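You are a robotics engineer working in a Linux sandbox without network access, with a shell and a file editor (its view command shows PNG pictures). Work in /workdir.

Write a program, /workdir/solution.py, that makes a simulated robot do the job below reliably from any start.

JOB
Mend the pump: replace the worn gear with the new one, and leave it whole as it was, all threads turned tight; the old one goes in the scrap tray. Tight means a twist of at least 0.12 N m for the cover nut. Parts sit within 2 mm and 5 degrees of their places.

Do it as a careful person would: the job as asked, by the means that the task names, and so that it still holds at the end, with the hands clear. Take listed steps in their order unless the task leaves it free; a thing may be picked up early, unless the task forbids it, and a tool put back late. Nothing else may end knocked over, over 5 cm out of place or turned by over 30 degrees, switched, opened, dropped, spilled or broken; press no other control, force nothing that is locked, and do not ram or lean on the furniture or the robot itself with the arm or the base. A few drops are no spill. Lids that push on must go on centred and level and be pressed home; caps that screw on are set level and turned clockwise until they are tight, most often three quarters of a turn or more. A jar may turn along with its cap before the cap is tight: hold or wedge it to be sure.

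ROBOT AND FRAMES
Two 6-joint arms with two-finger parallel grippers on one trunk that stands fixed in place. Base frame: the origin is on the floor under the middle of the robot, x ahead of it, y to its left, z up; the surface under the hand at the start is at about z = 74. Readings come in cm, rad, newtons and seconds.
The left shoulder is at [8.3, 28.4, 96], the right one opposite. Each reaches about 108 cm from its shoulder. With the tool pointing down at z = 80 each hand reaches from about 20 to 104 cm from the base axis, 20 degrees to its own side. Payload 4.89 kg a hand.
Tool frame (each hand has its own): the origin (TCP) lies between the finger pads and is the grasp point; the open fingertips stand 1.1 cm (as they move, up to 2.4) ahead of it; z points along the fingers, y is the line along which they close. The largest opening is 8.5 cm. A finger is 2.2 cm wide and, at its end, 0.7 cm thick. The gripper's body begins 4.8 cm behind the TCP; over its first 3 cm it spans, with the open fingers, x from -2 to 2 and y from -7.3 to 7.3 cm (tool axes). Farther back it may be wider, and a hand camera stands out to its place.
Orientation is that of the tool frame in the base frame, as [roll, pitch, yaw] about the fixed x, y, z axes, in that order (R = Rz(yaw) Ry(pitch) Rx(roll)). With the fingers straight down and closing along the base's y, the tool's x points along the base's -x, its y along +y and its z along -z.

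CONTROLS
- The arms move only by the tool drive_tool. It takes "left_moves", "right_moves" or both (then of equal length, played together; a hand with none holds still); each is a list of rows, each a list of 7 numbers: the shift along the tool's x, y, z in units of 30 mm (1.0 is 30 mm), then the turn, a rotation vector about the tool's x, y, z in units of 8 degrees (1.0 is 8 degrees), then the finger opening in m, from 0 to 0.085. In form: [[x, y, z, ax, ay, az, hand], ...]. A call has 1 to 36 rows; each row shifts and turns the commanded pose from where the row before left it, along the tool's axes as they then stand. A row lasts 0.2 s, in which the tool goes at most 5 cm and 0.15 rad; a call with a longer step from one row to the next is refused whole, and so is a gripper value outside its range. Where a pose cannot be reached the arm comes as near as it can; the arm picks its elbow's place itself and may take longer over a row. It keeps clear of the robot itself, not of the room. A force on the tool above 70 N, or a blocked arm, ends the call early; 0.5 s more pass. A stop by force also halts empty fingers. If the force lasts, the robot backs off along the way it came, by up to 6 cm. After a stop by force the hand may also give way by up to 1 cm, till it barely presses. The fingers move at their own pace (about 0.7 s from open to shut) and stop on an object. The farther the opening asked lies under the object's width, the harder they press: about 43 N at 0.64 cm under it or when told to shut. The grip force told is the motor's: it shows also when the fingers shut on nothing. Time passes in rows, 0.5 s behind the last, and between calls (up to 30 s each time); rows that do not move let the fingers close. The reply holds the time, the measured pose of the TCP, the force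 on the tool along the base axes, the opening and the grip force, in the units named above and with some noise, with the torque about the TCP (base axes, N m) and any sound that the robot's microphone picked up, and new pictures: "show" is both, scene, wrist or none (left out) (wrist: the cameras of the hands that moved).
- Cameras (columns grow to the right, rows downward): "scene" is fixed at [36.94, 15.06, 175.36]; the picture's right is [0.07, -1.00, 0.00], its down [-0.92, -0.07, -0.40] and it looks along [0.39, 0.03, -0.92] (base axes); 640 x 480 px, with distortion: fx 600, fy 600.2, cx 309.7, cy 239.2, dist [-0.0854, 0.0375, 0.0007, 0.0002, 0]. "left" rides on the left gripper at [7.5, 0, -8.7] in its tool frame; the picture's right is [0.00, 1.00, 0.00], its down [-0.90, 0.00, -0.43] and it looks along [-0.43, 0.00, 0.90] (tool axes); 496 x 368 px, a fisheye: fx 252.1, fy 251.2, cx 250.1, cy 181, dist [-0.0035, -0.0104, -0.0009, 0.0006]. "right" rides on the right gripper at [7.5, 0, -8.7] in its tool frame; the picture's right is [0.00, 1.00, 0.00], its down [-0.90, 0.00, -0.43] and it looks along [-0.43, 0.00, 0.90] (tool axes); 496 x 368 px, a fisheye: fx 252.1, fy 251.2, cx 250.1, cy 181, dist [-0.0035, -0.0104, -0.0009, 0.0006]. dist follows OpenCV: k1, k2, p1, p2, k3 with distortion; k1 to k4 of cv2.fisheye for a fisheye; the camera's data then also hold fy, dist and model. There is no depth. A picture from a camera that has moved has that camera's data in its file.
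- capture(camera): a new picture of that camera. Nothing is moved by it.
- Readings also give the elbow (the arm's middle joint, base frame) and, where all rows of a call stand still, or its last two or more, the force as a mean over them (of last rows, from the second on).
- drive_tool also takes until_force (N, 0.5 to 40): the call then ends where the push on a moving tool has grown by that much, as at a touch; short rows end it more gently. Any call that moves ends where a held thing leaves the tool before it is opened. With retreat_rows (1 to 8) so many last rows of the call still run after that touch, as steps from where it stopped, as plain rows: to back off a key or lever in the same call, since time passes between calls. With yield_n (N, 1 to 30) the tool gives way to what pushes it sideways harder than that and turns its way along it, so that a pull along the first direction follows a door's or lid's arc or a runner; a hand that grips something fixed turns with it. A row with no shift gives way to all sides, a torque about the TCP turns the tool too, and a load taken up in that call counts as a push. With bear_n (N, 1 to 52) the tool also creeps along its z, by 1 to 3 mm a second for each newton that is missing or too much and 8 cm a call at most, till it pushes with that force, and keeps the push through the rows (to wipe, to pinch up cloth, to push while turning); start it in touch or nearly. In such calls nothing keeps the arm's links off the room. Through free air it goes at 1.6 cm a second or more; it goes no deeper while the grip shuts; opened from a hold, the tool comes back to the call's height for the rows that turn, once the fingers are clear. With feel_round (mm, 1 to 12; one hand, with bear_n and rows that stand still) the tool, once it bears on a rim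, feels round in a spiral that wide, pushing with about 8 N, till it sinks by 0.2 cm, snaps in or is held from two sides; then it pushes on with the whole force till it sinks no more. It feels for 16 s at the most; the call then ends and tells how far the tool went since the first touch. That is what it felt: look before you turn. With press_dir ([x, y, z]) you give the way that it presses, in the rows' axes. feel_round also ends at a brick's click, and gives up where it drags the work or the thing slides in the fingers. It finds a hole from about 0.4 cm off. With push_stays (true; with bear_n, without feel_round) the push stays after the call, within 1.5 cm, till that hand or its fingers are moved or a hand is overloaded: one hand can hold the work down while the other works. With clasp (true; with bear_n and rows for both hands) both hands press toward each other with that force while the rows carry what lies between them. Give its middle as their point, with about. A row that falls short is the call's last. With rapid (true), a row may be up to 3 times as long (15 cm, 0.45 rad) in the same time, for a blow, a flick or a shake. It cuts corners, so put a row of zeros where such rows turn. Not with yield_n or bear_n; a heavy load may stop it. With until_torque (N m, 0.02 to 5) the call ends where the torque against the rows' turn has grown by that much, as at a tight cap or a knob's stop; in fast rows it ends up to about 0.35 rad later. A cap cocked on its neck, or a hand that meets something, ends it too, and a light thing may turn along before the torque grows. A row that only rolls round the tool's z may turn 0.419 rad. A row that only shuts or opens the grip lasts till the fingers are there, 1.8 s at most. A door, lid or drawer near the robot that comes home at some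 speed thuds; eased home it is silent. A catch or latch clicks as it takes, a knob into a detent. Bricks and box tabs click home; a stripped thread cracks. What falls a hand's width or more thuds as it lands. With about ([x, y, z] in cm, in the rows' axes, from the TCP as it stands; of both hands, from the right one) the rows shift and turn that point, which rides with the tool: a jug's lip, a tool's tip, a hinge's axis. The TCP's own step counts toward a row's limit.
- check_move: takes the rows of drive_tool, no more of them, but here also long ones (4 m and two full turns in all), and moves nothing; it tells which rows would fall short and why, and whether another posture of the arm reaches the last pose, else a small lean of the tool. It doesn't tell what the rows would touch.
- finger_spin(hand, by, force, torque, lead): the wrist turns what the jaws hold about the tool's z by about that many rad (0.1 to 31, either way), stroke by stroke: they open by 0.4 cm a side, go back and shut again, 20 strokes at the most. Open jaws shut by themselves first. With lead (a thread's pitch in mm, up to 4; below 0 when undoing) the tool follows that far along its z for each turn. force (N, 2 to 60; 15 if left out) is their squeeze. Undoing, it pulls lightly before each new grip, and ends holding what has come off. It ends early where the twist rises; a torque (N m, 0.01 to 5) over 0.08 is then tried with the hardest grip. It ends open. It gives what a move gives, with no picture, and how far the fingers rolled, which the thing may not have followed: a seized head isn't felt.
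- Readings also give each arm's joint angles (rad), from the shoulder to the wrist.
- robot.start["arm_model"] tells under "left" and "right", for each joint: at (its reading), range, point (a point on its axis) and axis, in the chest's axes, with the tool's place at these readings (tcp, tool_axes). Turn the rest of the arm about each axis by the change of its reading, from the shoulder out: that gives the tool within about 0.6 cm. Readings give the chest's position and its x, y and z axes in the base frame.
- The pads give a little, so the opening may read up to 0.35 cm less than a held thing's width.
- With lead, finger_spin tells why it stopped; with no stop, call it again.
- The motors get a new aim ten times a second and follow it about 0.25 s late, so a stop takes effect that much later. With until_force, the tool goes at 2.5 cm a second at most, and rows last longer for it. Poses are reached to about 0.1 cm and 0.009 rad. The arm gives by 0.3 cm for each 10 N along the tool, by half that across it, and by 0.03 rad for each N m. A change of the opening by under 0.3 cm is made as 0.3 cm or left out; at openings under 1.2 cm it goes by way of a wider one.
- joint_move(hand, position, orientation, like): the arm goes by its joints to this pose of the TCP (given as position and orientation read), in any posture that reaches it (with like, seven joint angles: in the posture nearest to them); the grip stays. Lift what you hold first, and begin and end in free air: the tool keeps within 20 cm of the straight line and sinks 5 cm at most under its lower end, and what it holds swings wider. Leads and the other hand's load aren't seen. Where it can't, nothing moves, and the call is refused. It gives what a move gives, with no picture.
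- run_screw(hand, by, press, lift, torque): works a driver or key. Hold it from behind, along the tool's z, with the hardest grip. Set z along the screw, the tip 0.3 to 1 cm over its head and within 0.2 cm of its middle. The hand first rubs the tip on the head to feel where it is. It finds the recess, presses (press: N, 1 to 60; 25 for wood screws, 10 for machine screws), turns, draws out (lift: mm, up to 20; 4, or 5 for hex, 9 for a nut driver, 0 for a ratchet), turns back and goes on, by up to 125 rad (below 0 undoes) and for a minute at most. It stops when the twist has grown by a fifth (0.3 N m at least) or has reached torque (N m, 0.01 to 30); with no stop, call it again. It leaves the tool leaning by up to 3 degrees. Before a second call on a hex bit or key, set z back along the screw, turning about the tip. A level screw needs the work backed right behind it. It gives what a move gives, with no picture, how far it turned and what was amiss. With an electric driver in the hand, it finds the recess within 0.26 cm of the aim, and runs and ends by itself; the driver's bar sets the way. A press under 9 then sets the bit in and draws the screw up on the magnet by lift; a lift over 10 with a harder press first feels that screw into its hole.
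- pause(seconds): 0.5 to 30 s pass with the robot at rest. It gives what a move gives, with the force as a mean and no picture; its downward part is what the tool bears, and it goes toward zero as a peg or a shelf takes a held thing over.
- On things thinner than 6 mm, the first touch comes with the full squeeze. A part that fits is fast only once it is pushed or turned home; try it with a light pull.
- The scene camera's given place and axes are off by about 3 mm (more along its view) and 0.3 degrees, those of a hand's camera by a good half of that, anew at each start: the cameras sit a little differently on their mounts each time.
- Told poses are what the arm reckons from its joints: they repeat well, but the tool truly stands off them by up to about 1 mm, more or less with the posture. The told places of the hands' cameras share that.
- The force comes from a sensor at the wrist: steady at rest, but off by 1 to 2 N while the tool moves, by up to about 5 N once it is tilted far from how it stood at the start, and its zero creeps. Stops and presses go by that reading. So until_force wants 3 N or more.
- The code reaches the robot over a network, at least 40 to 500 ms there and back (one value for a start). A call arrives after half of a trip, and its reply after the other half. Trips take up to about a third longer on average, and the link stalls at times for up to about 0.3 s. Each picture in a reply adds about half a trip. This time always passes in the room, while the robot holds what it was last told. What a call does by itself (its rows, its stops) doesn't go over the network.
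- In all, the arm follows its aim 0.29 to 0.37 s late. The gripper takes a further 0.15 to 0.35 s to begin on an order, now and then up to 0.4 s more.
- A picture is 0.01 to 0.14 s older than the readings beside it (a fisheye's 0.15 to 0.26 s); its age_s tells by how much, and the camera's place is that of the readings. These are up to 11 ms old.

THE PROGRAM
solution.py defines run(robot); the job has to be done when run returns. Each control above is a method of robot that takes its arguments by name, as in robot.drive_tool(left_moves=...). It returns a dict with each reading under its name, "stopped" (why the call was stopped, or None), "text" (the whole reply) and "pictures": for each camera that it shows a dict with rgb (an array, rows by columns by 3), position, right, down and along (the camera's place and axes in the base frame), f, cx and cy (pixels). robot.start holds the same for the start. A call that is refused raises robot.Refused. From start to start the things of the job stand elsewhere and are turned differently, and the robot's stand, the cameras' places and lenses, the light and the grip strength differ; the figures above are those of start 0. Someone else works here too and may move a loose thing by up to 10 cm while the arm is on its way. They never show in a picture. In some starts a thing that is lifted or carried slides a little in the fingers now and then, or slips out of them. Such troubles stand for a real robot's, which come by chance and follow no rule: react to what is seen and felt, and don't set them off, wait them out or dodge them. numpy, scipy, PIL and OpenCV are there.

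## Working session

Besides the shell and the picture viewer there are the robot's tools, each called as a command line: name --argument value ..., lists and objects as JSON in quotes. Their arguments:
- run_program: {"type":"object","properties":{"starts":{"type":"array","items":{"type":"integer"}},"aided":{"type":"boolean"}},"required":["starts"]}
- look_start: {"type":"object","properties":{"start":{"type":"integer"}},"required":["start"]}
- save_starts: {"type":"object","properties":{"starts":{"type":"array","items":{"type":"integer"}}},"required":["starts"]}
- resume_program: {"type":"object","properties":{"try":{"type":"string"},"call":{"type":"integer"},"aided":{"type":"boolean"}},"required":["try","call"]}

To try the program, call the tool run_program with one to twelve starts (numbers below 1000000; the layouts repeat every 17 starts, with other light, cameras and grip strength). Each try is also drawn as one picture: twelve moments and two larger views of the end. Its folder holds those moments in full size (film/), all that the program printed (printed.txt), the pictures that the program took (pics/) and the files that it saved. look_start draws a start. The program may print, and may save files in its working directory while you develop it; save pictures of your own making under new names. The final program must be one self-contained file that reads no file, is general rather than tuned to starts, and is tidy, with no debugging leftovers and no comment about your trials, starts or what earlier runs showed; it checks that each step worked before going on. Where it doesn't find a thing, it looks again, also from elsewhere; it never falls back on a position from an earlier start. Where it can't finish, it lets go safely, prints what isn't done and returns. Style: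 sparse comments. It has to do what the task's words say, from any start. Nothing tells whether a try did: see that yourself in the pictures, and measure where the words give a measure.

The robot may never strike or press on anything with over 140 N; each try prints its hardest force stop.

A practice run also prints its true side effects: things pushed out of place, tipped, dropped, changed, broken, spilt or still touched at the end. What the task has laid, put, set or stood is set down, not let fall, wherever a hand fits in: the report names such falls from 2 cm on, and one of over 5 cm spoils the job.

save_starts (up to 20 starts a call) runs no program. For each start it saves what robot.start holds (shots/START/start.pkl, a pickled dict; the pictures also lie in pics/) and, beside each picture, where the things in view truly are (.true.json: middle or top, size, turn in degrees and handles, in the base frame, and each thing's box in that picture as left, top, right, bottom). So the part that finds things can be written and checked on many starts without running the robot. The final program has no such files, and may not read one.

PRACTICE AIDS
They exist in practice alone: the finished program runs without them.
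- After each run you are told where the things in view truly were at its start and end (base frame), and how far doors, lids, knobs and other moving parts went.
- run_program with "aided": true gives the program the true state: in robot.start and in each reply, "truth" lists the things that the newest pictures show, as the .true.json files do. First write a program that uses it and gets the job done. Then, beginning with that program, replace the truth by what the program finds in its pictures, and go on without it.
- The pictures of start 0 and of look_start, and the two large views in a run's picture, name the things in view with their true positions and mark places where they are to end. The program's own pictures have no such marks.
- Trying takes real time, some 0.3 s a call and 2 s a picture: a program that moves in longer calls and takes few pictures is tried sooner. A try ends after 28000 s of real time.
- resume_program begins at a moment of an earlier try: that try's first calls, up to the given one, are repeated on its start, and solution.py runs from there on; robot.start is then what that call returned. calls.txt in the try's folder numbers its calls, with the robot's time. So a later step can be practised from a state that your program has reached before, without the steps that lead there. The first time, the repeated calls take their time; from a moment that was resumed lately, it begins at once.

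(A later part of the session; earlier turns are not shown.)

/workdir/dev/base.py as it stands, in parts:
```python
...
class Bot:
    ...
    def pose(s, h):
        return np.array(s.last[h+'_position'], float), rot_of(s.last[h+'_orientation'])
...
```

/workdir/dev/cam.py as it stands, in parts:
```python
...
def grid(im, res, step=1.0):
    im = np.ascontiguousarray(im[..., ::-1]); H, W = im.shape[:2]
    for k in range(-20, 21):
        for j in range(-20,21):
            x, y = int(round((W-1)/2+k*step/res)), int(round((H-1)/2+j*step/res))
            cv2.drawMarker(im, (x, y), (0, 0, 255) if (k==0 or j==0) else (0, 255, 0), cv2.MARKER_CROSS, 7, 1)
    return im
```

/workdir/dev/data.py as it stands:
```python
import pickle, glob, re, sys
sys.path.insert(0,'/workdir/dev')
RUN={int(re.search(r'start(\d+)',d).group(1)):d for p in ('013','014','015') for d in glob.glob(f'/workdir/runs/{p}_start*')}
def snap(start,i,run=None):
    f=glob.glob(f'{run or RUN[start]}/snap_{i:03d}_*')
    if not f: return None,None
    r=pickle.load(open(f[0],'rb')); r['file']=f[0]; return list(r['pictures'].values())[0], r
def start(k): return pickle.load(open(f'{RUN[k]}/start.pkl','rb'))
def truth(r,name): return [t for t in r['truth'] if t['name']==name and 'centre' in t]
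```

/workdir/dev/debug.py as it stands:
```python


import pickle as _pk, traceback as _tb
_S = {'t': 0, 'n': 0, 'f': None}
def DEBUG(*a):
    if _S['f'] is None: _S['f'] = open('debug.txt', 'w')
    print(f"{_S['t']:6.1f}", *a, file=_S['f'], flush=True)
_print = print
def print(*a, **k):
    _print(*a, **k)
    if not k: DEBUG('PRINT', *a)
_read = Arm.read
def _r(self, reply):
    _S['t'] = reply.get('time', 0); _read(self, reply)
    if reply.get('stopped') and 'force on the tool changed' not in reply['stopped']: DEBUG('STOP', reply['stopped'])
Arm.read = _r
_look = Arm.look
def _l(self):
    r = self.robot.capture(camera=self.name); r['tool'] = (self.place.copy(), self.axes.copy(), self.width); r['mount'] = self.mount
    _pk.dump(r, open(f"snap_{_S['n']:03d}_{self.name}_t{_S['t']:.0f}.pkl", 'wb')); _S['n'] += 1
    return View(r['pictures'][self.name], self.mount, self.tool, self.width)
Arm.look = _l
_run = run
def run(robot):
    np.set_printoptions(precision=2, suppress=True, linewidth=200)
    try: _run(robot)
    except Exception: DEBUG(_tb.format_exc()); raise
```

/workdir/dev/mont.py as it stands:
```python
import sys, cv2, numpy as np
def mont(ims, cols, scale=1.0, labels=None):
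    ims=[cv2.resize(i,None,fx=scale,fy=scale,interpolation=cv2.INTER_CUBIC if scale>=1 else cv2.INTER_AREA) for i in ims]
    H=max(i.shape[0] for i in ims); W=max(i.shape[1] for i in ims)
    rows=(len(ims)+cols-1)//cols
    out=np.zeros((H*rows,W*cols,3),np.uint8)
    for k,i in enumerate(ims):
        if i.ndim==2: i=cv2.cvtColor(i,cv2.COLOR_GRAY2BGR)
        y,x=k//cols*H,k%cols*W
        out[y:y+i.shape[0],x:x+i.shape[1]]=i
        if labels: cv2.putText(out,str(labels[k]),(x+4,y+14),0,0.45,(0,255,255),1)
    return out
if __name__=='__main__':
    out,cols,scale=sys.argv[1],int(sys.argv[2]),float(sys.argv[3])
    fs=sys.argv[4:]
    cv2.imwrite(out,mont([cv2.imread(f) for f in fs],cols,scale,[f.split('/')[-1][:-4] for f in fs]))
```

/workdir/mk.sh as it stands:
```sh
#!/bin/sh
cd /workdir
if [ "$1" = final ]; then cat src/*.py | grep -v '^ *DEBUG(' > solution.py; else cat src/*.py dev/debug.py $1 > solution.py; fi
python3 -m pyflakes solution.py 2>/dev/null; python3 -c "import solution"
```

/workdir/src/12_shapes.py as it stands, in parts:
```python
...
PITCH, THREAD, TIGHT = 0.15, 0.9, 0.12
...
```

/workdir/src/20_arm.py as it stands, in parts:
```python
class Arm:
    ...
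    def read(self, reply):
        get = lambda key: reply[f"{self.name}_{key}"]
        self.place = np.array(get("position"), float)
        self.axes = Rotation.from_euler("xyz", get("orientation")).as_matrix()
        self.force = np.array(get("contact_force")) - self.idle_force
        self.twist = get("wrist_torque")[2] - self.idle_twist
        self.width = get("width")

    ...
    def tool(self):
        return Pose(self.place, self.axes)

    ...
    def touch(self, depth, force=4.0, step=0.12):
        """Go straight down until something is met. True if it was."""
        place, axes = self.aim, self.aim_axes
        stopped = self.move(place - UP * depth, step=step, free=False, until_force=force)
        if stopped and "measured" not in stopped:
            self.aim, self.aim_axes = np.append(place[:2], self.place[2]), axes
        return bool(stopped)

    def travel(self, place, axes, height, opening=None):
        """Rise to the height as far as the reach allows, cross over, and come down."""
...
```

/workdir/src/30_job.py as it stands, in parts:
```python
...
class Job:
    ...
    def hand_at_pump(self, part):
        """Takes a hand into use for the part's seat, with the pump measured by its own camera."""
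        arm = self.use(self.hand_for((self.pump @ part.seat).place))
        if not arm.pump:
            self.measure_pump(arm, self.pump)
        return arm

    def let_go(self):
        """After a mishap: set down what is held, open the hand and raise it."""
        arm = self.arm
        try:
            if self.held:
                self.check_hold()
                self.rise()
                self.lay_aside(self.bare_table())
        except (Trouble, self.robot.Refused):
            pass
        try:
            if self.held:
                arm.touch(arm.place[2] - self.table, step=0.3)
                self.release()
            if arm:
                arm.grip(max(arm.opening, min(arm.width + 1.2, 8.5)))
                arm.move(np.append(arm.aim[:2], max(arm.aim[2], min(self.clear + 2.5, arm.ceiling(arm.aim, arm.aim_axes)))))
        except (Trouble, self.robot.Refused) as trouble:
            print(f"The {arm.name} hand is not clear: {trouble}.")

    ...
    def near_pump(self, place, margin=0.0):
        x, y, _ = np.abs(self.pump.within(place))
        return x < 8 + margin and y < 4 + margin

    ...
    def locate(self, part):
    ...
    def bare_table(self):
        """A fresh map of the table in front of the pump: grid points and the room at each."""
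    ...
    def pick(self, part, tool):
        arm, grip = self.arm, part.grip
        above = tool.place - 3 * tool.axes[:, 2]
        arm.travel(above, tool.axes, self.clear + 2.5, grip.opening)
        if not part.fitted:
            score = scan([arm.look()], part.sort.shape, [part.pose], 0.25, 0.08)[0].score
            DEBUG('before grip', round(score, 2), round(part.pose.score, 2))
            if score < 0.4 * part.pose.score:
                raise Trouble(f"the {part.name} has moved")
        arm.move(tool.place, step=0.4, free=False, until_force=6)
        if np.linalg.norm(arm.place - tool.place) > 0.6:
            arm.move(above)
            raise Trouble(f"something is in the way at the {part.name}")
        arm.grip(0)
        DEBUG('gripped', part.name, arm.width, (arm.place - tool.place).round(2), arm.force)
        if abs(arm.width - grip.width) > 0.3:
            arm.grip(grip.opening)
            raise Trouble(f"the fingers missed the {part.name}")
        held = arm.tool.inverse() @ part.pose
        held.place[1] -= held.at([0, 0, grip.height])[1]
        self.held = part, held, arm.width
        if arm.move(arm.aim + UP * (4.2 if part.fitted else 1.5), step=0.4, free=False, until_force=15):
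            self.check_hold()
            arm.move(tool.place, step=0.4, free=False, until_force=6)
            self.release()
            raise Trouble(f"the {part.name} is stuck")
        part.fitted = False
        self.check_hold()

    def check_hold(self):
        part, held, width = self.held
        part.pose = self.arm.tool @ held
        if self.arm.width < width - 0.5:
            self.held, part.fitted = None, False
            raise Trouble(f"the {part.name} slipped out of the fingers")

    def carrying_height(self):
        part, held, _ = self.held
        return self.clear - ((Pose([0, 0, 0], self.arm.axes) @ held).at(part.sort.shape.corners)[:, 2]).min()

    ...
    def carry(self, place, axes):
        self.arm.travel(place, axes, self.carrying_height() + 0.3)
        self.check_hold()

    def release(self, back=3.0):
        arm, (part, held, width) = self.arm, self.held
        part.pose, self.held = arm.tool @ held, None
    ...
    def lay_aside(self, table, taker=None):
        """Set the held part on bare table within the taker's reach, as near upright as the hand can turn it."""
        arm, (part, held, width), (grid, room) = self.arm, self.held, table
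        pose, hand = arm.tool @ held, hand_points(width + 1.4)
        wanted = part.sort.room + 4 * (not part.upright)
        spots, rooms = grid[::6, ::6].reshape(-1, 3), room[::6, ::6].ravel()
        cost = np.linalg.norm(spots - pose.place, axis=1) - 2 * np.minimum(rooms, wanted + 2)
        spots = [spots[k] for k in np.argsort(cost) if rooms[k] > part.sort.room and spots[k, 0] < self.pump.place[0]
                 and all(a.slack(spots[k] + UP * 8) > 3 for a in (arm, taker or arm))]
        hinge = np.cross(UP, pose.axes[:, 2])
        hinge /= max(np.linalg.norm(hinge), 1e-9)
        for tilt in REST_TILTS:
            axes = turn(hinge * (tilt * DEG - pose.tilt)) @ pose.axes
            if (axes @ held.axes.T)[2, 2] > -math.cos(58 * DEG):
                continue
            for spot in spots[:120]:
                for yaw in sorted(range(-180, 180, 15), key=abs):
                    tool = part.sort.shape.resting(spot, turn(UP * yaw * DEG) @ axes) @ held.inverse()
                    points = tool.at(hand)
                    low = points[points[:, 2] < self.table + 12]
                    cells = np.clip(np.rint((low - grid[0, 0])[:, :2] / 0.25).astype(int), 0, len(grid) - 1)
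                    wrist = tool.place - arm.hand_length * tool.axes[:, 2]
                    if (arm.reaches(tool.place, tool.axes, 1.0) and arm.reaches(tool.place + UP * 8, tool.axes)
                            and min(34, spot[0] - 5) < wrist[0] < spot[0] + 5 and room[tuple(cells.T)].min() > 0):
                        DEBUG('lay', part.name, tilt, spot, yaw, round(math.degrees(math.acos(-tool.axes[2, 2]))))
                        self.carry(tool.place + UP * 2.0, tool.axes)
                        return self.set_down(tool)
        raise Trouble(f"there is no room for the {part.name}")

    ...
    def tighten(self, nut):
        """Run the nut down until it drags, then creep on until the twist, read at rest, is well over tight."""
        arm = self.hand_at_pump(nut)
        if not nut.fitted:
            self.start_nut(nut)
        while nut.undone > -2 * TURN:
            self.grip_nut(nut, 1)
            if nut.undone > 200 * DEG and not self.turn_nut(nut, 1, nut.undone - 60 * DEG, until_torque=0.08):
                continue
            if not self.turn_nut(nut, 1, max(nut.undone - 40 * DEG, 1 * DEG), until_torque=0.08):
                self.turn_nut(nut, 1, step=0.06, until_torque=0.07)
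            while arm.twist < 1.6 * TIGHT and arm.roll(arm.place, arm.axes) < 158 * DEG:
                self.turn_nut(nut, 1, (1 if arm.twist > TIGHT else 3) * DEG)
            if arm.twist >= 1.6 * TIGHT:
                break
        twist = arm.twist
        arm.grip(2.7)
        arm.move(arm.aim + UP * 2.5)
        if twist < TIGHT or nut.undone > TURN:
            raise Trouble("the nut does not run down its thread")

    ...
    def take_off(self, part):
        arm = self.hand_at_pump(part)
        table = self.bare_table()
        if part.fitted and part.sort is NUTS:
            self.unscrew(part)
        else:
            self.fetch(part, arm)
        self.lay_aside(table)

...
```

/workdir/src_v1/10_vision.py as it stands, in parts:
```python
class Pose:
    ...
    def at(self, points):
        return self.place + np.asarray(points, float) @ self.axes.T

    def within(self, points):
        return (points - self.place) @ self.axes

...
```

```bash
cd /workdir && python3 - <<'EOF'
p='src/30_job.py'; s=open(p).read()
def rep(a,b):
    global s
    assert s.count(a)==1,(s.count(a),a)
    s=s.replace(a,b)
rep('''        self.arm.travel(place, axes, self.carrying_height() + 0.3)
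        self.check_hold()
''','''        try:
            self.arm.travel(place, axes, self.carrying_height() + 0.3)
        finally:
            self.check_hold()
''')
rep('''        if self.arm.width < width - 0.5:
''','''        if self.arm.width < width - 0.5:
            DEBUG('SLIP', part.name, part.pose.place, self.pump.within(part.pose.place))
''')
rep('''        arm = self.hand_at_pump(part)
        table = self.bare_table()
''','''        if not part.fitted:
            self.locate(part)
            if not self.near_pump(part.pose.place, part.sort.radius):
                return
        arm = self.hand_at_pump(part)
        table = self.bare_table()
''')
rep('''        cost = np.linalg.norm(spots - pose.place, axis=1) - 2 * np.minimum(rooms, wanted + 2)
        spots = [spots[k] for k in np.argsort(cost) if rooms[k] > part.sort.room and spots[k, 0] < self.pump.place[0]''',
'''        cost = np.linalg.norm(spots - pose.place, axis=1) - 2 * np.minimum(rooms, wanted + 2) - 5 * np.minimum(rooms, wanted)
        spots = [spots[k] for k in np.argsort(cost) if rooms[k] > 3.5 and spots[k, 0] < self.pump.place[0]''')
rep('''                    low = points[points[:, 2] < self.table + 12]
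                    cells = np.clip(np.rint((low - grid[0, 0])[:, :2] / 0.25).astype(int), 0, len(grid) - 1)
''','''                    low = points[points[:, 2] < self.table + 12]
''')
rep('''and min(34, spot[0] - 5) < wrist[0] < spot[0] + 5 and room[tuple(cells.T)].min() > 0):''',
'''and min(34, spot[0] - 5) < wrist[0] < spot[0] + 5 and least_room(low) > 0
                            and least_room((tool @ held).at(part.sort.shape.corners)) > 1.5):''')
rep('''        hinge /= max(np.linalg.norm(hinge), 1e-9)
''','''        hinge /= max(np.linalg.norm(hinge), 1e-9)

        def least_room(points):
            cells = np.rint((points - grid[0, 0])[:, :2] / (grid[1, 0, 0] - grid[0, 0, 0])).astype(int)
            return room[tuple(np.clip(cells, 0, len(grid) - 1).T)].min()

''')
rep('''            self.check_hold()
            if arm.place[2] - tool.place[2] < tolerance:
''','''            if 0.3 < arm.place[2] - tool.place[2] < tolerance:
                arm.touch(tolerance, force=12, step=0.1)
                DEBUG('pushed', (arm.place - tool.place).round(2), arm.force)
            self.check_hold()
            if arm.place[2] - tool.place[2] < tolerance:
''')
s=s.replace("1.6 * TIGHT","1.8 * TIGHT")
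open(p,'w').write(s)
EOF
./mk.sh; cut -c1-170 runs/017_start4/debug.txt | grep -v "turn [0-9]\{2,\}" | tail -42
```

```text
 319.5 STEP fit the new gear
 326.6 drive 0.0 0.695906937122345 [ 1.79  0.02 -1.5 ]
 331.9 recognise new gear True 0.56 [ 75.69 -10.25  76.71] 0 6.3 [array([0.25, 0.24, 0.21], dtype=float32), array([0.08, 0.08, 0.04], dtype=float32)]
 336.3 before grip 0.52 0.56
 341.6 gripped new gear 1.4 [ 0.    0.01 -0.03] [-0.1  0.5  0.1]
 350.1 entry [-0.01 -0.06  4.21] [-0.18  0.    0.06]
 355.7 insert new gear True [ 0.   -0.05  1.16] [ 0.   0.2 -3.3]
 359.1 STEP fit the cover
 364.6 recognise cover True 0.93 [ 68.98 -32.98  73.85] 0 89.9 [array([0.5 , 0.47, 0.44], dtype=float32), array([0.24, 0.21, 0.17], dtype=float32)]
 369.9 before grip 0.84 0.93
 375.6 gripped cover 2.68 [ 0.05 -0.05  0.01] [0.2 0.2 1.2]
 383.9 entry [ 0.06 -0.02  4.81] [0.   0.   0.02]
 392.2 insert cover True [ 0.05 -0.06 -0.17] [ 0.3  0.  -2.2]
 395.7 STEP tighten the first nut
 401.5 recognise cover nut True 0.73 [73.52  1.64 74.49] 0 10.3 [array([0.66, 0.49, 0.08], dtype=float32), array([ 0.19,  0.03, -0.38], dtype=float32)]
 404.9 before grip 0.76 0.73
 410.1 gripped cover nut 1.68 [-0.01 -0.01  0.05] [0.4 0.3 0.2]
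 422.2 nut on stud True [-0.03  0.01  0.14]
 428.8 pull 0.07 [-0.7 -0.7 -9.9]
 509.5 STOP stopped in row 14 (right hand): the torque grew by the amount asked; the commanded pose is now the measured one
 509.5 turn -2 [88.52 -3.54 83.66] [-0.8  0.4  0.6] -0.06 1.68 STOP
 510.8 turn -4 [88.52 -3.54 83.66] [ 0.1 -0.3  0.1] 0.07 1.68 
 512.1 turn -7 [88.52 -3.55 83.66] [-0.6 -0.5  0.2] 0.11 1.68 
 513.4 turn -10 [88.53 -3.55 83.66] [-0.9  0.   0.9] 0.15 1.72 
 514.7 turn -11 [88.53 -3.55 83.66] [-1.2  0.2  0.1] 0.14 1.72 
 516.0 turn -12 [88.52 -3.55 83.66] [-1.1 -0.1  0.1] 0.19 1.72 
 517.4 turn -13 [88.53 -3.55 83.66] [-0.2  0.8  0. ] 0.14 1.72 
 518.8 turn -14 [88.52 -3.55 83.66] [-0.6  0.5  0. ] 0.2 1.72 
 521.9 STEP tighten the second nut
 527.2 recognise cover nut True 0.71 [ 73.48 -20.88  74.53] 0 62.1 [array([ 0.5 ,  0.33, -0.06], dtype=float32), array([ 0.2 ,  0.04, -0.36], dtype=float32)]
 530.8 before grip 0.74 0.71
 536.2 gripped cover nut 1.68 [ 0.04 -0.04 -0.03] [-0.5  0.1  0.5]
 549.2 nut on stud True [ 0.01 -0.04  0.12]
 556.0 pull 0.01 [ 0.2 -2.3 -6.6]
 632.5 STOP stopped in row 14 (right hand): the torque grew by the amount asked; the commanded pose is now the measured one
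 632.5 turn -1 [ 88.53 -16.36  83.71] [-0.1 -0.3 -0.2] -0.07 1.68 STOP
 633.8 turn -4 [ 88.53 -16.36  83.7 ] [ 0.2  0.1 -0.2] 0.08 1.68 
 635.2 turn -7 [ 88.53 -16.36  83.7 ] [0. 0. 0.] 0.14 1.68 
 636.5 turn -8 [ 88.53 -16.36  83.7 ] [-0.4 -0.1  0.5] 0.1 1.68 
 637.9 turn -10 [ 88.53 -16.36  83.7 ] [-0.2 -0.2 -0.2] 0.17 1.72 
 639.2 turn -11 [ 88.53 -16.36  83.7 ] [-0.3  0.2 -0.2] 0.2 1.72 
 647.5 PRINT The pump is mended.
```

run_program --starts '[1,2,6,7,11,15,16,9]' --aided true

```text
start 1: the program ran to its end; ended at 590 s after 260 calls; force stops 0; side effects: none; picture: runs/018_start1/film.png
truly, at the start (base frame, cm): long drive gear middle [68.5, 31.8, 80.1], turned -90.0 degrees; new gear middle [80.9, 22.2, 77.1], turned 35.0 degrees; pump cover middle [68.5, 30.0, 81.2], turned -90.0 degrees; cover nut middle [68.5, 36.4, 81.7], turned -90.0 degrees; cover nut middle [68.5, 23.6, 81.7], turned -90.0 degrees; worn gear middle [68.5, 28.2, 79.1], turned -72.0 degrees; scrap tray top [68.5, -3.5, 74.4], turned -90.0 degrees; steel parts tray middle [69.0, 56.5, 74.7], turned -90.0 degrees; scrap tray middle [68.5, -3.5, 75.5], turned -90.0 degrees; wooden gear block middle [68.5, 11.0, 75.1], turned -90.0 degrees
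truly, at the end (base frame, cm): long drive gear middle [68.5, 31.8, 80.1], turned -90.0 degrees; pump cover middle [68.4, 30.0, 81.2], turned -90.0 degrees; cover nut middle [68.5, 36.4, 81.7], turned 136.0 degrees; cover nut middle [68.5, 23.6, 81.7], turned 75.0 degrees; worn gear middle [68.5, -3.7, 77.5], turned -36.0 degrees; scrap tray top [68.5, -3.5, 74.4], turned -90.0 degrees
Could not tighten the first nut yet: the fingers missed the cover nut.
The pump is mended.

start 2: the program ran to its end; ended at 579 s after 244 calls; force stops 0; side effects: none; picture: runs/018_start2/film.png
truly, at the start (base frame, cm): long drive gear middle [73.5, -13.2, 80.1], turned -90.0 degrees; new gear middle [81.0, -14.7, 77.1], turned 57.0 degrees; pump cover middle [73.5, -15.0, 81.2], turned -90.0 degrees; cover nut middle [73.5, -8.6, 81.7], turned -90.0 degrees; cover nut middle [73.5, -21.4, 81.7], turned -90.0 degrees; worn gear middle [73.5, -16.8, 79.1], turned -72.0 degrees; scrap tray top [73.5, -48.5, 74.4], turned -90.0 degrees; wooden gear block middle [73.5, -34.0, 75.1], turned -90.0 degrees; scrap tray middle [73.5, -48.5, 75.5], turned -90.0 degrees
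truly, at the end (base frame, cm): long drive gear middle [73.5, -13.2, 80.1], turned -90.0 degrees; new gear middle [73.5, -16.8, 79.1], turned 144.0 degrees; pump cover middle [73.5, -15.0, 81.2], turned -90.0 degrees; cover nut middle [73.5, -8.6, 81.7], turned 76.0 degrees; cover nut middle [73.5, -21.4, 81.7], turned 139.0 degrees; worn gear middle [73.4, -48.7, 77.5], turned -108.0 degrees; scrap tray top [73.5, -48.5, 74.4], turned -90.0 degrees
The pump is mended.

start 6: the program ran to its end; ended at 678 s after 282 calls; force stops 0; side effects: none; picture: runs/018_start6/film.png
truly, at the start (base frame, cm): long drive gear middle [78.5, 1.8, 80.1], turned -90.0 degrees; new gear middle [74.0, -11.9, 77.1], turned 48.0 degrees; pump cover middle [78.5, 0.0, 81.2], turned -90.0 degrees; cover nut middle [78.5, 6.4, 81.7], turned -90.0 degrees; cover nut middle [78.5, -6.4, 81.7], turned -90.0 degrees; worn gear middle [78.5, -1.8, 79.1], turned -72.0 degrees; scrap tray top [78.5, -33.5, 74.4], turned -90.0 degrees; wooden gear block middle [78.5, -19.0, 75.1], turned -90.0 degrees; scrap tray middle [78.5, -33.5, 75.5], turned -90.0 degrees; steel parts tray middle [79.0, 26.5, 74.7], turned -90.0 degrees
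truly, at the end (base frame, cm): long drive gear middle [78.5, 1.8, 80.1], turned -91.0 degrees; new gear middle [78.5, -1.8, 79.1], turned 144.0 degrees; pump cover middle [78.6, 0.0, 81.2], turned -90.0 degrees; cover nut middle [78.5, 6.4, 81.7], turned 83.0 degrees; cover nut middle [78.5, -6.4, 81.7], turned -161.0 degrees; worn gear middle [78.6, -33.4, 77.5], turned -105.0 degrees; scrap tray top [78.5, -33.5, 74.4], turned -90.0 degrees
Could not take off the second nut yet: the cover nut slipped out of the fingers.
Could not take off the cover yet: the cover slipped out of the fingers.
The pump is mended.

start 7: the program ran to its end; ended at 604 s after 252 calls; force stops 0; side effects: none; picture: runs/018_start7/film.png
truly, at the start (base frame, cm): long drive gear middle [78.5, -18.2, 80.1], turned -90.0 degrees; new gear middle [89.8, -11.4, 77.1], turned 52.0 degrees; pump cover middle [78.5, -20.0, 81.2], turned -90.0 degrees; cover nut middle [78.5, -13.6, 81.7], turned -90.0 degrees; cover nut middle [78.5, -26.4, 81.7], turned -90.0 degrees; worn gear middle [78.5, -21.8, 79.1], turned -72.0 degrees; scrap tray top [78.5, -53.5, 74.4], turned -90.0 degrees; scrap tray middle [78.5, -53.5, 75.5], turned -90.0 degrees; wooden gear block middle [78.5, -39.0, 75.1], turned -90.0 degrees; steel parts tray middle [79.0, 6.5, 74.7], turned -90.0 degrees
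truly, at the end (base frame, cm): long drive gear middle [78.5, -18.2, 80.1], turned -90.0 degrees; new gear middle [78.5, -21.8, 79.1], turned 143.0 degrees; pump cover middle [78.5, -20.0, 81.2], turned -90.0 degrees; cover nut middle [78.5, -13.6, 81.7], turned 78.0 degrees; cover nut middle [78.5, -26.4, 81.7], turned 137.0 degrees; worn gear middle [78.8, -53.7, 77.5], turned -108.0 degrees; scrap tray top [78.5, -53.5, 74.4], turned -90.0 degrees
The pump is mended.

start 11: the program ran to its end; ended at 580 s after 245 calls; force stops 0; side effects: none; picture: runs/018_start11/film.png
truly, at the start (base frame, cm): long drive gear middle [68.5, 1.8, 80.1], turned -90.0 degrees; new gear middle [61.6, -3.8, 77.1], turned -14.0 degrees; pump cover middle [68.5, 0.0, 81.2], turned -90.0 degrees; cover nut middle [68.5, 6.4, 81.7], turned -90.0 degrees; cover nut middle [68.5, -6.4, 81.7], turned -90.0 degrees; worn gear middle [68.5, -1.8, 79.1], turned -72.0 degrees; scrap tray top [68.5, -33.5, 74.4], turned -90.0 degrees; scrap tray middle [68.5, -33.5, 75.5], turned -90.0 degrees; steel parts tray middle [69.0, 26.5, 74.7], turned -90.0 degrees; wooden gear block middle [68.5, -19.0, 75.1], turned -90.0 degrees; leaflet middle [99.0, 11.8, 87.3], turned -79.0 degrees
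truly, at the end (base frame, cm): long drive gear middle [68.5, 1.8, 80.1], turned -90.0 degrees; new gear middle [68.5, -1.8, 79.1], turned 71.0 degrees; pump cover middle [68.6, 0.0, 81.2], turned -90.0 degrees; cover nut middle [68.5, 6.4, 81.7], turned 66.0 degrees; cover nut middle [68.5, -6.4, 81.7], turned 43.0 degrees; worn gear middle [68.5, -33.7, 77.5], turned -36.0 degrees; scrap tray top [68.5, -33.5, 74.4], turned -90.0 degrees; scrap tray middle [68.5, -33.5, 75.5], turned -90.0 degrees; steel parts tray middle [69.0, 26.5, 74.7], turned -90.0 degrees
The pump is mended.

start 15: the program ran to its end; ended at 600 s after 265 calls; force stops 0; side effects: none; picture: runs/018_start15/film.png
truly, at the start (base frame, cm): long drive gear middle [83.5, 16.8, 80.1], turned -90.0 degrees; new gear middle [76.3, 9.6, 77.1], turned -1.0 degrees; pump cover middle [83.5, 15.0, 81.2], turned -90.0 degrees; cover nut middle [83.5, 21.4, 81.7], turned -90.0 degrees; cover nut middle [83.5, 8.6, 81.7], turned -90.0 degrees; worn gear middle [83.5, 13.2, 79.1], turned -72.0 degrees; scrap tray top [83.5, -18.5, 74.4], turned -90.0 degrees; scrap tray middle [83.5, -18.5, 75.5], turned -90.0 degrees; steel parts tray middle [84.0, 41.5, 74.7], turned -90.0 degrees; wooden gear block middle [83.5, -4.0, 75.1], turned -90.0 degrees
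truly, at the end (base frame, cm): long drive gear middle [83.5, 16.8, 80.1], turned -90.0 degrees; new gear middle [83.5, 13.2, 79.1], turned -72.0 degrees; pump cover middle [83.5, 15.0, 81.2], turned -90.0 degrees; cover nut middle [83.5, 21.4, 81.7], turned 78.0 degrees; cover nut middle [83.5, 8.6, 81.7], turned 76.0 degrees; worn gear middle [83.0, -18.3, 77.5], turned -73.0 degrees; scrap tray top [83.5, -18.5, 74.4], turned -90.0 degrees
The pump is mended.

start 16: the program ran to its end; ended at 1217 s after 518 calls; force stops 0; side effects: none; picture: runs/018_start16/film.png
truly, at the start (base frame, cm): long drive gear middle [83.5, 1.8, 80.1], turned -90.0 degrees; new gear middle [95.2, 13.8, 76.2], turned -29.0 degrees; pump cover middle [83.5, 0.0, 81.2], turned -90.0 degrees; cover nut middle [83.5, 6.4, 81.7], turned -90.0 degrees; cover nut middle [83.5, -6.4, 81.7], turned -90.0 degrees; worn gear middle [83.5, -1.8, 79.1], turned -72.0 degrees; scrap tray top [83.5, -33.5, 74.4], turned -90.0 degrees; wooden gear block middle [83.5, -19.0, 75.1], turned -90.0 degrees; scrap tray middle [83.5, -33.5, 75.5], turned -90.0 degrees
truly, at the end (base frame, cm): long drive gear middle [83.5, 1.8, 80.1], turned -90.0 degrees; new gear middle [83.5, -1.8, 79.1], turned 144.0 degrees; pump cover middle [83.6, 0.0, 81.2], turned -90.0 degrees; cover nut middle [83.5, 6.4, 81.7], turned 135.0 degrees; cover nut middle [83.5, -6.4, 81.7], turned 138.0 degrees; worn gear middle [83.6, -33.5, 77.5], turned -107.0 degrees; scrap tray top [83.5, -33.5, 74.4], turned -90.0 degrees
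Could not fit the new gear yet: the new gear slipped out of the fingers.
Could not fit the new gear yet: the new gear slipped out of the fingers.
Could not fit the new gear yet: the new gear slipped out of the fingers.
Could not fit the new gear yet: the new gear slipped out of the fingers.
Could not fit the new gear yet: the new gear slipped out of the fingers.
Could not tighten the first nut yet: the cover nut has moved.
The pump is mended.

start 9: the program ran to its end; ended at 603 s after 279 calls; force stops 0; side effects: none; picture: runs/018_start9/film.png
truly, at the start (base frame, cm): long drive gear middle [58.5, 21.8, 80.1], turned -90.0 degrees; new gear middle [43.4, 0.0, 77.1], turned -119.0 degrees; pump cover middle [58.5, 20.0, 81.2], turned -90.0 degrees; cover nut middle [58.5, 26.4, 81.7], turned -90.0 degrees; cover nut middle [58.5, 13.6, 81.7], turned -90.0 degrees; worn gear middle [58.5, 18.2, 79.1], turned -72.0 degrees; scrap tray top [58.5, -13.5, 74.4], turned -90.0 degrees; scrap tray middle [58.5, -13.5, 75.5], turned -90.0 degrees; wooden gear block middle [58.5, 1.0, 75.1], turned -90.0 degrees; steel parts tray middle [59.0, 46.5, 74.7], turned -90.0 degrees; leaflet middle [85.2, 27.0, 87.3], turned -98.0 degrees
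truly, at the end (base frame, cm): long drive gear middle [58.5, 21.8, 80.1], turned -90.0 degrees; new gear middle [58.5, 18.2, 79.1], turned 142.0 degrees; pump cover middle [58.6, 20.0, 81.2], turned -90.0 degrees; cover nut middle [58.5, 26.4, 81.7], turned 76.0 degrees; cover nut middle [58.5, 13.6, 81.7], turned 140.0 degrees; worn gear middle [58.5, -13.5, 77.5], turned -36.0 degrees; scrap tray top [58.5, -13.5, 74.4], turned -90.0 degrees; steel parts tray middle [59.0, 46.5, 74.7], turned -90.0 degrees; scrap tray middle [58.5, -13.5, 75.5], turned -90.0 degrees
Could not take off the cover yet: the cover slipped out of the fingers.
The pump is mended.
```

```bash
cd /workdir; for k in 1 2 6 7 11 15 9; do echo "== $k"; grep -h "SLIP\|PRINT\|insert\|pushed\|set down\|nut on stud" runs/018_start$k/debug.txt | cut -c1-110; done
```

```text
== 1
 129.8 set down True [-0.01  0.06  0.01]
 224.8 set down True [0.02 0.05 0.  ]
 250.6 set down True [-0.03  0.06  0.02]
 279.2 set down True [ 0.06 -0.07  0.02]
 315.2 insert new gear True [0.03 0.08 0.01] [-0.3 -0.8 -1.8]
 345.6 insert cover True [-0.01  0.03  0.01] [-0.9 -0.6 -1.4]
 361.2 PRINT Could not tighten the first nut yet: the fingers missed the cover nut.
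 386.3 nut on stud True [ 0.07 -0.01  0.08]
 496.5 nut on stud True [0.05 0.02 0.08]
 589.9 PRINT The pump is mended.
== 2
 134.0 set down True [ 0.03 -0.06  0.02]
 228.3 set down True [ 0.02 -0.02  0.01]
 253.8 set down True [ 0.03 -0.05  0.02]
 282.3 set down True [0.06 0.02 0.01]
 318.5 insert new gear True [-0.02  0.04  0.3 ] [ 0.1  0.7 -3. ]
 351.1 insert cover True [-0.04  0.02 -0.15] [-0.6 -0.3 -2. ]
 375.8 nut on stud True [-0.02  0.03  0.19]
 487.1 nut on stud True [ 0.05 -0.    0.12]
 578.8 PRINT The pump is mended.
== 6
 135.6 set down True [ 0.04 -0.04  0.02]
 231.2 SLIP cover nut [63.44 -6.49 85.83] [-6.49 15.03  5.62]
 231.2 PRINT Could not take off the second nut yet: the cover nut slipped out of the fingers.
 253.8 SLIP cover [78.45 -0.01 84.16] [-0.01  0.02  3.96]
 253.8 PRINT Could not take off the cover yet: the cover slipped out of the fingers.
 291.7 set down True [-0.   -0.06 -0.11]
 326.0 set down True [ 0.05 -0.02 -0.01]
 383.8 insert new gear True [0.04 0.03 2.64] [-0.2 -0.2 -2.4]
 389.6 insert new gear True [0.12 0.01 2.73] [-0.3 -0.6 -1.1]
 399.0 insert new gear True [-0.04  0.03 -0.06] [-0.1 -0.2 -1.6]
 432.2 insert cover True [-0.03  0.01 -0.22] [-0.1 -0.6 -1. ]
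 460.7 nut on stud True [-0.03 -0.    0.08]
 581.4 nut on stud True [-0.06  0.01  0.2 ]
 677.5 PRINT The pump is mended.
== 7
 133.8 set down True [ 0.02 -0.01  0.  ]
 230.8 set down True [-0.01 -0.01 -0.01]
 256.6 set down True [ 0.04 -0.1   0.04]
 285.8 set down True [ 0.1  -0.06  0.  ]
 322.1 insert new gear True [-0.03  0.03  2.67] [ 0.1 -0.3 -2.7]
 327.4 insert new gear True [0.14 0.04 2.86] [-0.2 -0.2 -1.7]
 336.4 insert new gear True [-0.05  0.02  0.07] [ 0.5  0.  -2. ]
 368.0 insert cover True [ 0.03  0.02 -0.13] [-0.7 -0.5  0.7]
 394.7 nut on stud True [-0.04 -0.03  0.1 ]
 507.1 nut on stud True [-0.06  0.02  0.16]
 603.4 PRINT The pump is mended.
== 11
 131.9 set down True [0.02 0.03 0.01]
 227.7 set down True [ 0.01  0.01 -0.01]
 252.3 set down True [ 0.05 -0.02  0.03]
 281.1 set down True [-0.04 -0.05 -0.01]
 317.8 insert new gear True [-0.07  0.07  0.55] [-1.3  0.5 -2.7]
 321.2 pushed [-0.07  0.09 -0.03] [-0.8  0.4 -2.3]
 350.4 insert cover True [-0.03 -0.02  0.08] [-1.4  0.7 -2.8]
 375.4 nut on stud True [ 0.07 -0.02  0.39]
 485.8 nut on stud True [ 0.   -0.01  0.34]
 579.9 PRINT The pump is mended.
== 15
 127.3 set down True [-0.03  0.04 -0.02]
 220.4 set down True [ 0.1   0.03 -0.01]
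 245.0 set down True [ 0.02  0.06 -0.01]
 275.1 set down True [-0.08 -0.09 -0.01]
 306.7 set down True [ 0.02 -0.03 -0.07]
 347.0 insert new gear True [-0.04  0.   -0.1 ] [-1.   0.1 -1.6]
 376.3 insert cover True [-0.02  0.03 -0.05] [-0.4 -0.1 -0.9]
 399.9 nut on stud True [-0.05  0.03  0.3 ]
 506.5 nut on stud True [-0.04 -0.    0.1 ]
 599.8 PRINT The pump is mended.
== 9
 151.3 set down True [ 0.04  0.03 -0.01]
 240.9 set down True [-0.08 -0.03  0.01]
 257.0 SLIP cover [58.48 20.05 82.52] [-0.02  0.02  2.31]
 257.0 PRINT Could not take off the cover yet: the cover slipped out of the fingers.
 289.8 set down True [ 0.01 -0.04  0.06]
 317.6 set down True [-0.06  0.02 -0.  ]
 352.9 insert new gear True [ 0.02 -0.01  0.61] [-1.6 -0.1 -2.6]
 354.8 pushed [0.01 0.   0.61] [-1.7  0.  -2.1]
 383.9 insert cover True [ 0.05  0.02 -0.12] [-0.7 -0.5 -1.6]
 406.9 nut on stud True [-0.01  0.02  0.13]
 516.0 nut on stud True [-0.02  0.02  0.05]
 602.9 PRINT The pump is mended.
```

```bash
cd /workdir && cut -c1-130 runs/018_start16/debug.txt | grep -v " turn " | sed -n '/fit the new gear/,/fit the cover/p'
```

```text
 377.4 STEP fit the new gear
 385.6 drive 0.1 0.7370258569717407 [ 1.81 -0.02 -1.5 ]
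 398.5 recognise new gear True 0.36 [94.92 13.53 76.49] 123 -171.0 [array([0.2 , 0.18, 0.15], dtype=float32), array([0.08, 0.05, 0
 408.0 before grip 0.34 0.36
 413.9 gripped new gear 4.29 [-0.06 -0.01 -0.07] [ 0.9  0.6 -0.7]
 415.7 lay new gear 90 [62.49 18.94 74.05] 15 40
 424.3 set down True [ 0.02 -0.01  0.15]
 433.4 recognise new gear True 0.53 [62.7  19.02 75.83] 93 151.7 [array([0.62, 0.58, 0.53], dtype=float32), array([0.32, 0.28, 0.2
 443.4 before grip 0.44 0.53
 449.1 gripped new gear 4.22 [ 0.01 -0.05  0.06] [0.3 0.4 0.1]
 451.0 lay new gear 43 [59.49  8.44 74.05] 30 52
 453.3 STOP stopped in row 7 (left hand): the held thing left the tool; the commanded pose is now the measured one
 453.3 SLIP new gear [61.83 16.18 87.59] [16.23 21.67  7.35]
 453.3 PRINT Could not fit the new gear yet: the new gear slipped out of the fingers.
 456.4 STEP fit the new gear
 462.4 drive -0.0 0.7253507375717163 [ 1.81 -0.03 -1.5 ]
 468.2 recognise new gear False 0.02 [61.71 16.86 76.07] 90 -48.6 [array([0.33, 0.42, 0.52], dtype=float32), array([0.12, 0.23, 0.
 476.4 leads [(array([ 62.5, -11.9,  76.7]), np.float64(0.49)), (array([77.7,  9.9, 76.7]), np.float64(0.45)), (array([82.2, 35.4,
 484.9 recognise new gear False 0.18 [ 62.33 -13.31  75.88] 85 55.6 [array([0.58, 0.53, 0.46], dtype=float32), array([0.36, 0.31, 
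 491.8 recognise new gear False 0.24 [78.36  7.94 77.26] 85 73.8 [array([-0.2 , -0.21, -0.2 ], dtype=float32), array([0.18, 0.14, 
 500.5 leads [(array([ 63.3, -10.9,  76.7]), np.float64(0.49)), (array([76.4, 15.9, 76.7]), np.float64(0.48)), (array([90.6, 15.9,
 509.8 recognise new gear False 0.19 [ 62.32 -13.24  76.04] 86 58.0 [array([0.53, 0.48, 0.4 ], dtype=float32), array([0.34, 0.29, 
 516.8 recognise new gear False 0.23 [76.84 18.15 77.2 ] 90 90.5 [array([0.76, 0.81, 0.81], dtype=float32), array([0.96, 0.97, 0.9
 526.3 leads [(array([ 62.6, -11.8,  76.7]), np.float64(0.58)), (array([76. , 15.9, 76.7]), np.float64(0.45)), (array([ 62.6, -23.
 535.1 recognise new gear False 0.16 [ 62.09 -13.2   75.94] 89 73.9 [array([0.57, 0.52, 0.45], dtype=float32), array([0.33, 0.29, 
 541.9 recognise new gear False 0.25 [77.13 18.19 75.87] 86 73.5 [array([0.76, 0.81, 0.82], dtype=float32), array([0.99, 0.99, 1. 
 552.0 leads [(array([ 62.6, -13.6,  76.7]), np.float64(0.54)), (array([ 62.6, -25.1,  76.7]), np.float64(0.54)), (array([ 85.8, -
 560.2 recognise new gear False 0.2 [ 62.07 -15.45  78.17] 87 88.9 [array([0.59, 0.54, 0.47], dtype=float32), array([ 0.04, -0.05,
 566.1 recognise new gear False 0.21 [ 61.97 -24.02  75.94] 88 94.0 [array([0.36, 0.3 , 0.18], dtype=float32), array([0.64, 0.59, 
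 576.6 leads [(array([61.6, 34.3, 76.7]), np.float64(0.76)), (array([90.4, 16.9, 76.7]), np.float64(0.43)), (array([90.4, 35.3, 76
 585.8 recognise new gear True 0.51 [62.3  36.46 75.95] 91 159.6 [array([0.57, 0.52, 0.48], dtype=float32), array([0.38, 0.35, 0.3
 597.2 before grip 0.35 0.51
 603.0 gripped new gear 4.16 [-0.03  0.   -0.07] [ 0.5 -0.1  0.1]
 604.8 lay new gear 43 [60.99 20.44 74.05] 0 47
 608.2 STOP stopped in row 13 (left hand): the held thing left the tool; the commanded pose is now the measured one
 608.2 SLIP new gear [61.26 23.21 87.76] [23.26 22.23  7.51]
 608.2 PRINT Could not fit the new gear yet: the new gear slipped out of the fingers.
 611.3 STEP fit the new gear
 617.5 drive -0.0 0.7131222486495972 [ 1.81 -0.06 -1.5 ]
 623.5 recognise new gear True 0.48 [61.15 25.6  76.15] 91 162.4 [array([0.61, 0.57, 0.51], dtype=float32), array([0.3 , 0.25, 0.2
 633.5 before grip 0.42 0.48
 639.2 gripped new gear 4.19 [ 0.06  0.01 -0.07] [0.5 0.6 0.2]
 641.0 lay new gear 43 [57.99  9.94 74.05] 30 47
 645.4 STOP stopped in row 17 (left hand): the held thing left the tool; the commanded pose is now the measured one
 645.4 SLIP new gear [58.01  9.91 82.19] [ 9.96 25.48  1.94]
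 645.4 PRINT Could not fit the new gear yet: the new gear slipped out of the fingers.
 648.5 STEP fit the new gear
 655.0 drive 0.0 0.7163966298103333 [ 1.8  -0.04 -1.5 ]
 660.9 recognise new gear False 0.02 [60.39  7.97 78.26] 92 85.2 [array([0.36, 0.44, 0.53], dtype=float32), array([0.09, 0.19, 0.3
 669.1 leads [(array([46.2, -3.3, 76.7]), np.float64(0.63)), (array([ 62.4, -12.2,  76.7]), np.float64(0.48)), (array([ 62.9, -21.
 678.7 recognise new gear True 0.37 [45.94 -2.04 76.52] 125 162.6 [array([0.35, 0.34, 0.3 ], dtype=float32), array([0.11, 0.09, 0.
 687.8 before grip 0.28 0.37
 693.5 gripped new gear 4.29 [ 0.01 -0.02 -0.03] [0.4 0.3 0.1]
 695.3 lay new gear 90 [59.49 17.44 74.05] -60 35
 703.5 set down True [-0.02  0.09  0.28]
 712.3 recognise new gear True 0.53 [60.09 17.69 75.93] 92 49.2 [array([0.26, 0.23, 0.2 ], dtype=float32), array([0.64, 0.59, 0.55
 722.3 before grip 0.34 0.53
 728.0 gripped new gear 4.19 [0.08 0.01 0.04] [0.3 0.5 0.3]
 729.9 lay new gear 43 [59.49  5.44 74.05] 135 47
 731.5 STOP stopped in row 4 (left hand): the held thing left the tool; the commanded pose is now the measured one
 731.5 SLIP new gear [60.15 17.74 87.5 ] [17.79 23.34  7.25]
 731.5 PRINT Could not fit the new gear yet: the new gear slipped out of the fingers.
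 734.5 STEP fit the new gear
 740.0 drive 0.1 0.7165426015853882 [ 1.81 -0.08 -1.5 ]
 745.9 recognise new gear False 0.02 [61.01 18.93 78.26] 91 50.9 [array([0.39, 0.47, 0.56], dtype=float32), array([0.17, 0.26, 0.3
 754.0 leads [(array([73.1, 33.6, 76.7]), np.float64(0.6)), (array([74.4, 29.4, 76.7]), np.float64(0.58)), (array([ 62.4, -12.1,  
 762.1 recognise new gear True 0.41 [73.5  31.17 75.84] 89 59.0 [array([0.39, 0.36, 0.31], dtype=float32), array([0.32, 0.28, 0.23
 773.1 before grip 0.4 0.41
 778.8 gripped new gear 4.29 [0.12 0.1  0.42] [0.  3.7 9.6]
 780.6 lay new gear 43 [59.49 21.94 74.05] 105 47
 790.1 set down True [-0.03  0.02 -0.07]
 799.7 recognise new gear True 0.51 [59.5  21.56 76.43] 43 98.0 [array([ 0.  , -0.03, -0.04], dtype=float32), array([0.09, 0.06, 0
 811.5 before grip 0.41 0.51
 817.0 gripped new gear 4.29 [ 0.02 -0.05 -0.06] [ 0.5  0.5 -0.3]
 818.9 lay new gear 0 [57.99  6.94 74.05] 30 45
 827.4 set down True [ 0.06 -0.01  0.15]
 837.0 recognise new gear True 0.63 [58.16  6.89 76.7 ] 0 14.7 [array([0.55, 0.54, 0.5 ], dtype=float32), array([0.48, 0.45, 0.42]
 841.4 before grip 0.6 0.63
 846.4 gripped new gear 1.35 [ 0.03 -0.03  0.03] [0.6 1.  0. ]
 848.3 SLIP new gear [58.22  6.83 78.45] [ 6.88 25.27 -1.79]
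 848.3 PRINT Could not fit the new gear yet: the new gear slipped out of the fingers.
 852.0 STEP fit the new gear
 857.5 drive 0.1 0.7084869146347046 [ 1.82 -0.06 -1.5 ]
 863.3 recognise new gear True 0.62 [58.1   6.82 76.74] 0 11.7 [array([0.56, 0.53, 0.51], dtype=float32), array([0.47, 0.44, 0.41]
 867.8 before grip 0.55 0.62
 872.7 gripped new gear 1.35 [-0.01 -0.03  0.03] [-0.1  1.1  0.4]
 881.4 entry [0.01 0.01 4.17] [ 0.11  0.11 -0.15]
 888.6 insert new gear True [ 0.01 -0.05 -0.01] [ 0.9  0.8 -2.6]
 892.0 STEP fit the cover
```

```bash
cd /workdir && cat dev/lib.py && ls runs/018_start16/*.pkl | xargs -n1 basename | tr '\n' ' ' | cut -c1-2500; ls runs/018_start16/pics | head -20
```

```text
import sys, glob
sys.path.insert(0,'/workdir/dev')
from data import *
from mont import mont
import time
exec(''.join(open(f).read() for f in sorted(glob.glob('/workdir/src/*.py'))))
np.set_printoptions(precision=2,suppress=True,linewidth=160)
def rgb(view): return np.clip(np.exp(view.image)-25,0,255).astype(np.uint8)[...,::-1].copy()
def show(img,gain=1): return np.clip((np.exp(img)-25)*gain,0,255).astype(np.uint8)[...,::-1].copy()
def overlay(view,shape,pose,scale=3,half=None):
    pts,_=shape.edges(pose.within(view.camera.place)); px=view.pixel(pose.at(pts))
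    im=cv2.resize(rgb(view),None,fx=scale,fy=scale,interpolation=cv2.INTER_CUBIC)
    for p in (px+.5)*scale-.5: cv2.circle(im,(int(round(p[0])),int(round(p[1]))),1,(0,255,0),-1)
    if half:
        c=((view.pixel(pose.place)+.5)*scale).astype(int); h=int(half*scale)
        im=cv2.getRectSubPix(im,(2*h,2*h),(float(c[0]),float(c[1])))
    return im
def V(k,i,m=np.zeros(6),run=None):
    p,r=snap(k,i,run); t=r.get('tool')
    return View(p,m,Pose(t[0],t[1]) if t else None,t[2] if t else None)
DEBUG=lambda *a: None
snap_000_left_t12.pkl snap_001_left_t14.pkl snap_002_left_t17.pkl snap_003_left_t19.pkl snap_004_left_t22.pkl snap_005_left_t25.pkl snap_006_left_t40.pkl snap_007_left_t42.pkl snap_008_right_t53.pkl snap_009_right_t55.pkl snap_010_right_t62.pkl snap_011_right_t65.pkl snap_012_left_t77.pkl snap_013_left_t80.pkl snap_014_left_t85.pkl snap_015_right_t193.pkl snap_016_right_t196.pkl snap_017_right_t198.pkl snap_018_right_t201.pkl snap_019_right_t204.pkl snap_020_right_t217.pkl snap_021_right_t319.pkl snap_022_right_t348.pkl snap_023_right_t364.pkl snap_024_right_t377.pkl snap_025_right_t382.pkl snap_026_right_t386.pkl snap_027_left_t396.pkl snap_028_left_t398.pkl snap_029_left_t404.pkl snap_030_left_t408.pkl snap_031_left_t431.pkl snap_032_left_t433.pkl snap_033_left_t439.pkl snap_034_left_t443.pkl snap_035_left_t460.pkl snap_036_left_t462.pkl snap_037_left_t466.pkl snap_038_left_t468.pkl snap_039_left_t473.pkl snap_040_left_t476.pkl snap_041_left_t482.pkl snap_042_left_t485.pkl snap_043_left_t489.pkl snap_044_left_t492.pkl snap_045_left_t497.pkl snap_046_left_t500.pkl snap_047_left_t507.pkl snap_048_left_t510.pkl snap_049_left_t514.pkl snap_050_left_t517.pkl snap_051_left_t523.pkl snap_052_left_t526.pkl snap_053_left_t533.pkl snap_054_left_t535.pkl snap_055_left_t540.pkl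 snap_056_left_t542.pkl snap_057_left_t548.pkl snap_058_left_t552.pkl snap_059_left_t558.pkl snap_060_left_t560.pkl snap_061_left_t564.pkl snap_062_left_t566.pkl snap_063_left_t573.pkl snap_064_left_t577.pkl snap_065_left_t583.pkl snap_066_left_t586.pkl snap_067_left_t592.pkl snap_068_left_t597.pkl snap_069_left_t615.pkl snap_070_left_t618.pkl snap_071_left_t621.pkl snap_072_left_t624.pkl snap_073_left_t629.pkl snap_074_left_t634.pkl snap_075_left_t652.pkl snap_076_left_t655.pkl snap_077_left_t658.pkl snap_078_left_t661.pkl snap_079_left_t666.pkl snap_080_left_t669.pkl snap_081_left_t676.pkl snap_082_left_t679.pkl snap_083_left_t684.pkl snap_084_left_t688.pkl snap_085_left_t710.pkl snap_086_left_t712.pkl snap_087_left_t718.pkl snap_088_left_t722.pkl snap_089_left_t737.pkl snap_090_left_t740.pkl snap_091_left_t744.pkl snap_092_left_t746.pkl snap_093_left_t750.pkl snap_094_left_t754.pkl snap_095_left_t760.pkl snap_096_left_t762.pkl snap_097_left_t769.pkl snap_098_left_t773.pkl snap_099_left_t797.pkl snap_100_left_t800.pkl snap_101_left_t806.pkl snap_102_left_t812.pkl snap_103_left_t834.pkl snap_104_left_t837.pkl snap_105_left_t841.pkl snap_106_left_t855.pkl snap_107_left_t858.pkl snap_108_left_t
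000_left.json
000_left.png
000_right.json
000_right.png
000_scene.json
000_scene.png
004_left.json
004_left.png
007_left.json
007_left.png
009_left.json
009_left.png
012_left.json
012_left.png
014_left.json
014_left.png
017_left.json
017_left.png
022_scene.json
022_scene.png
```

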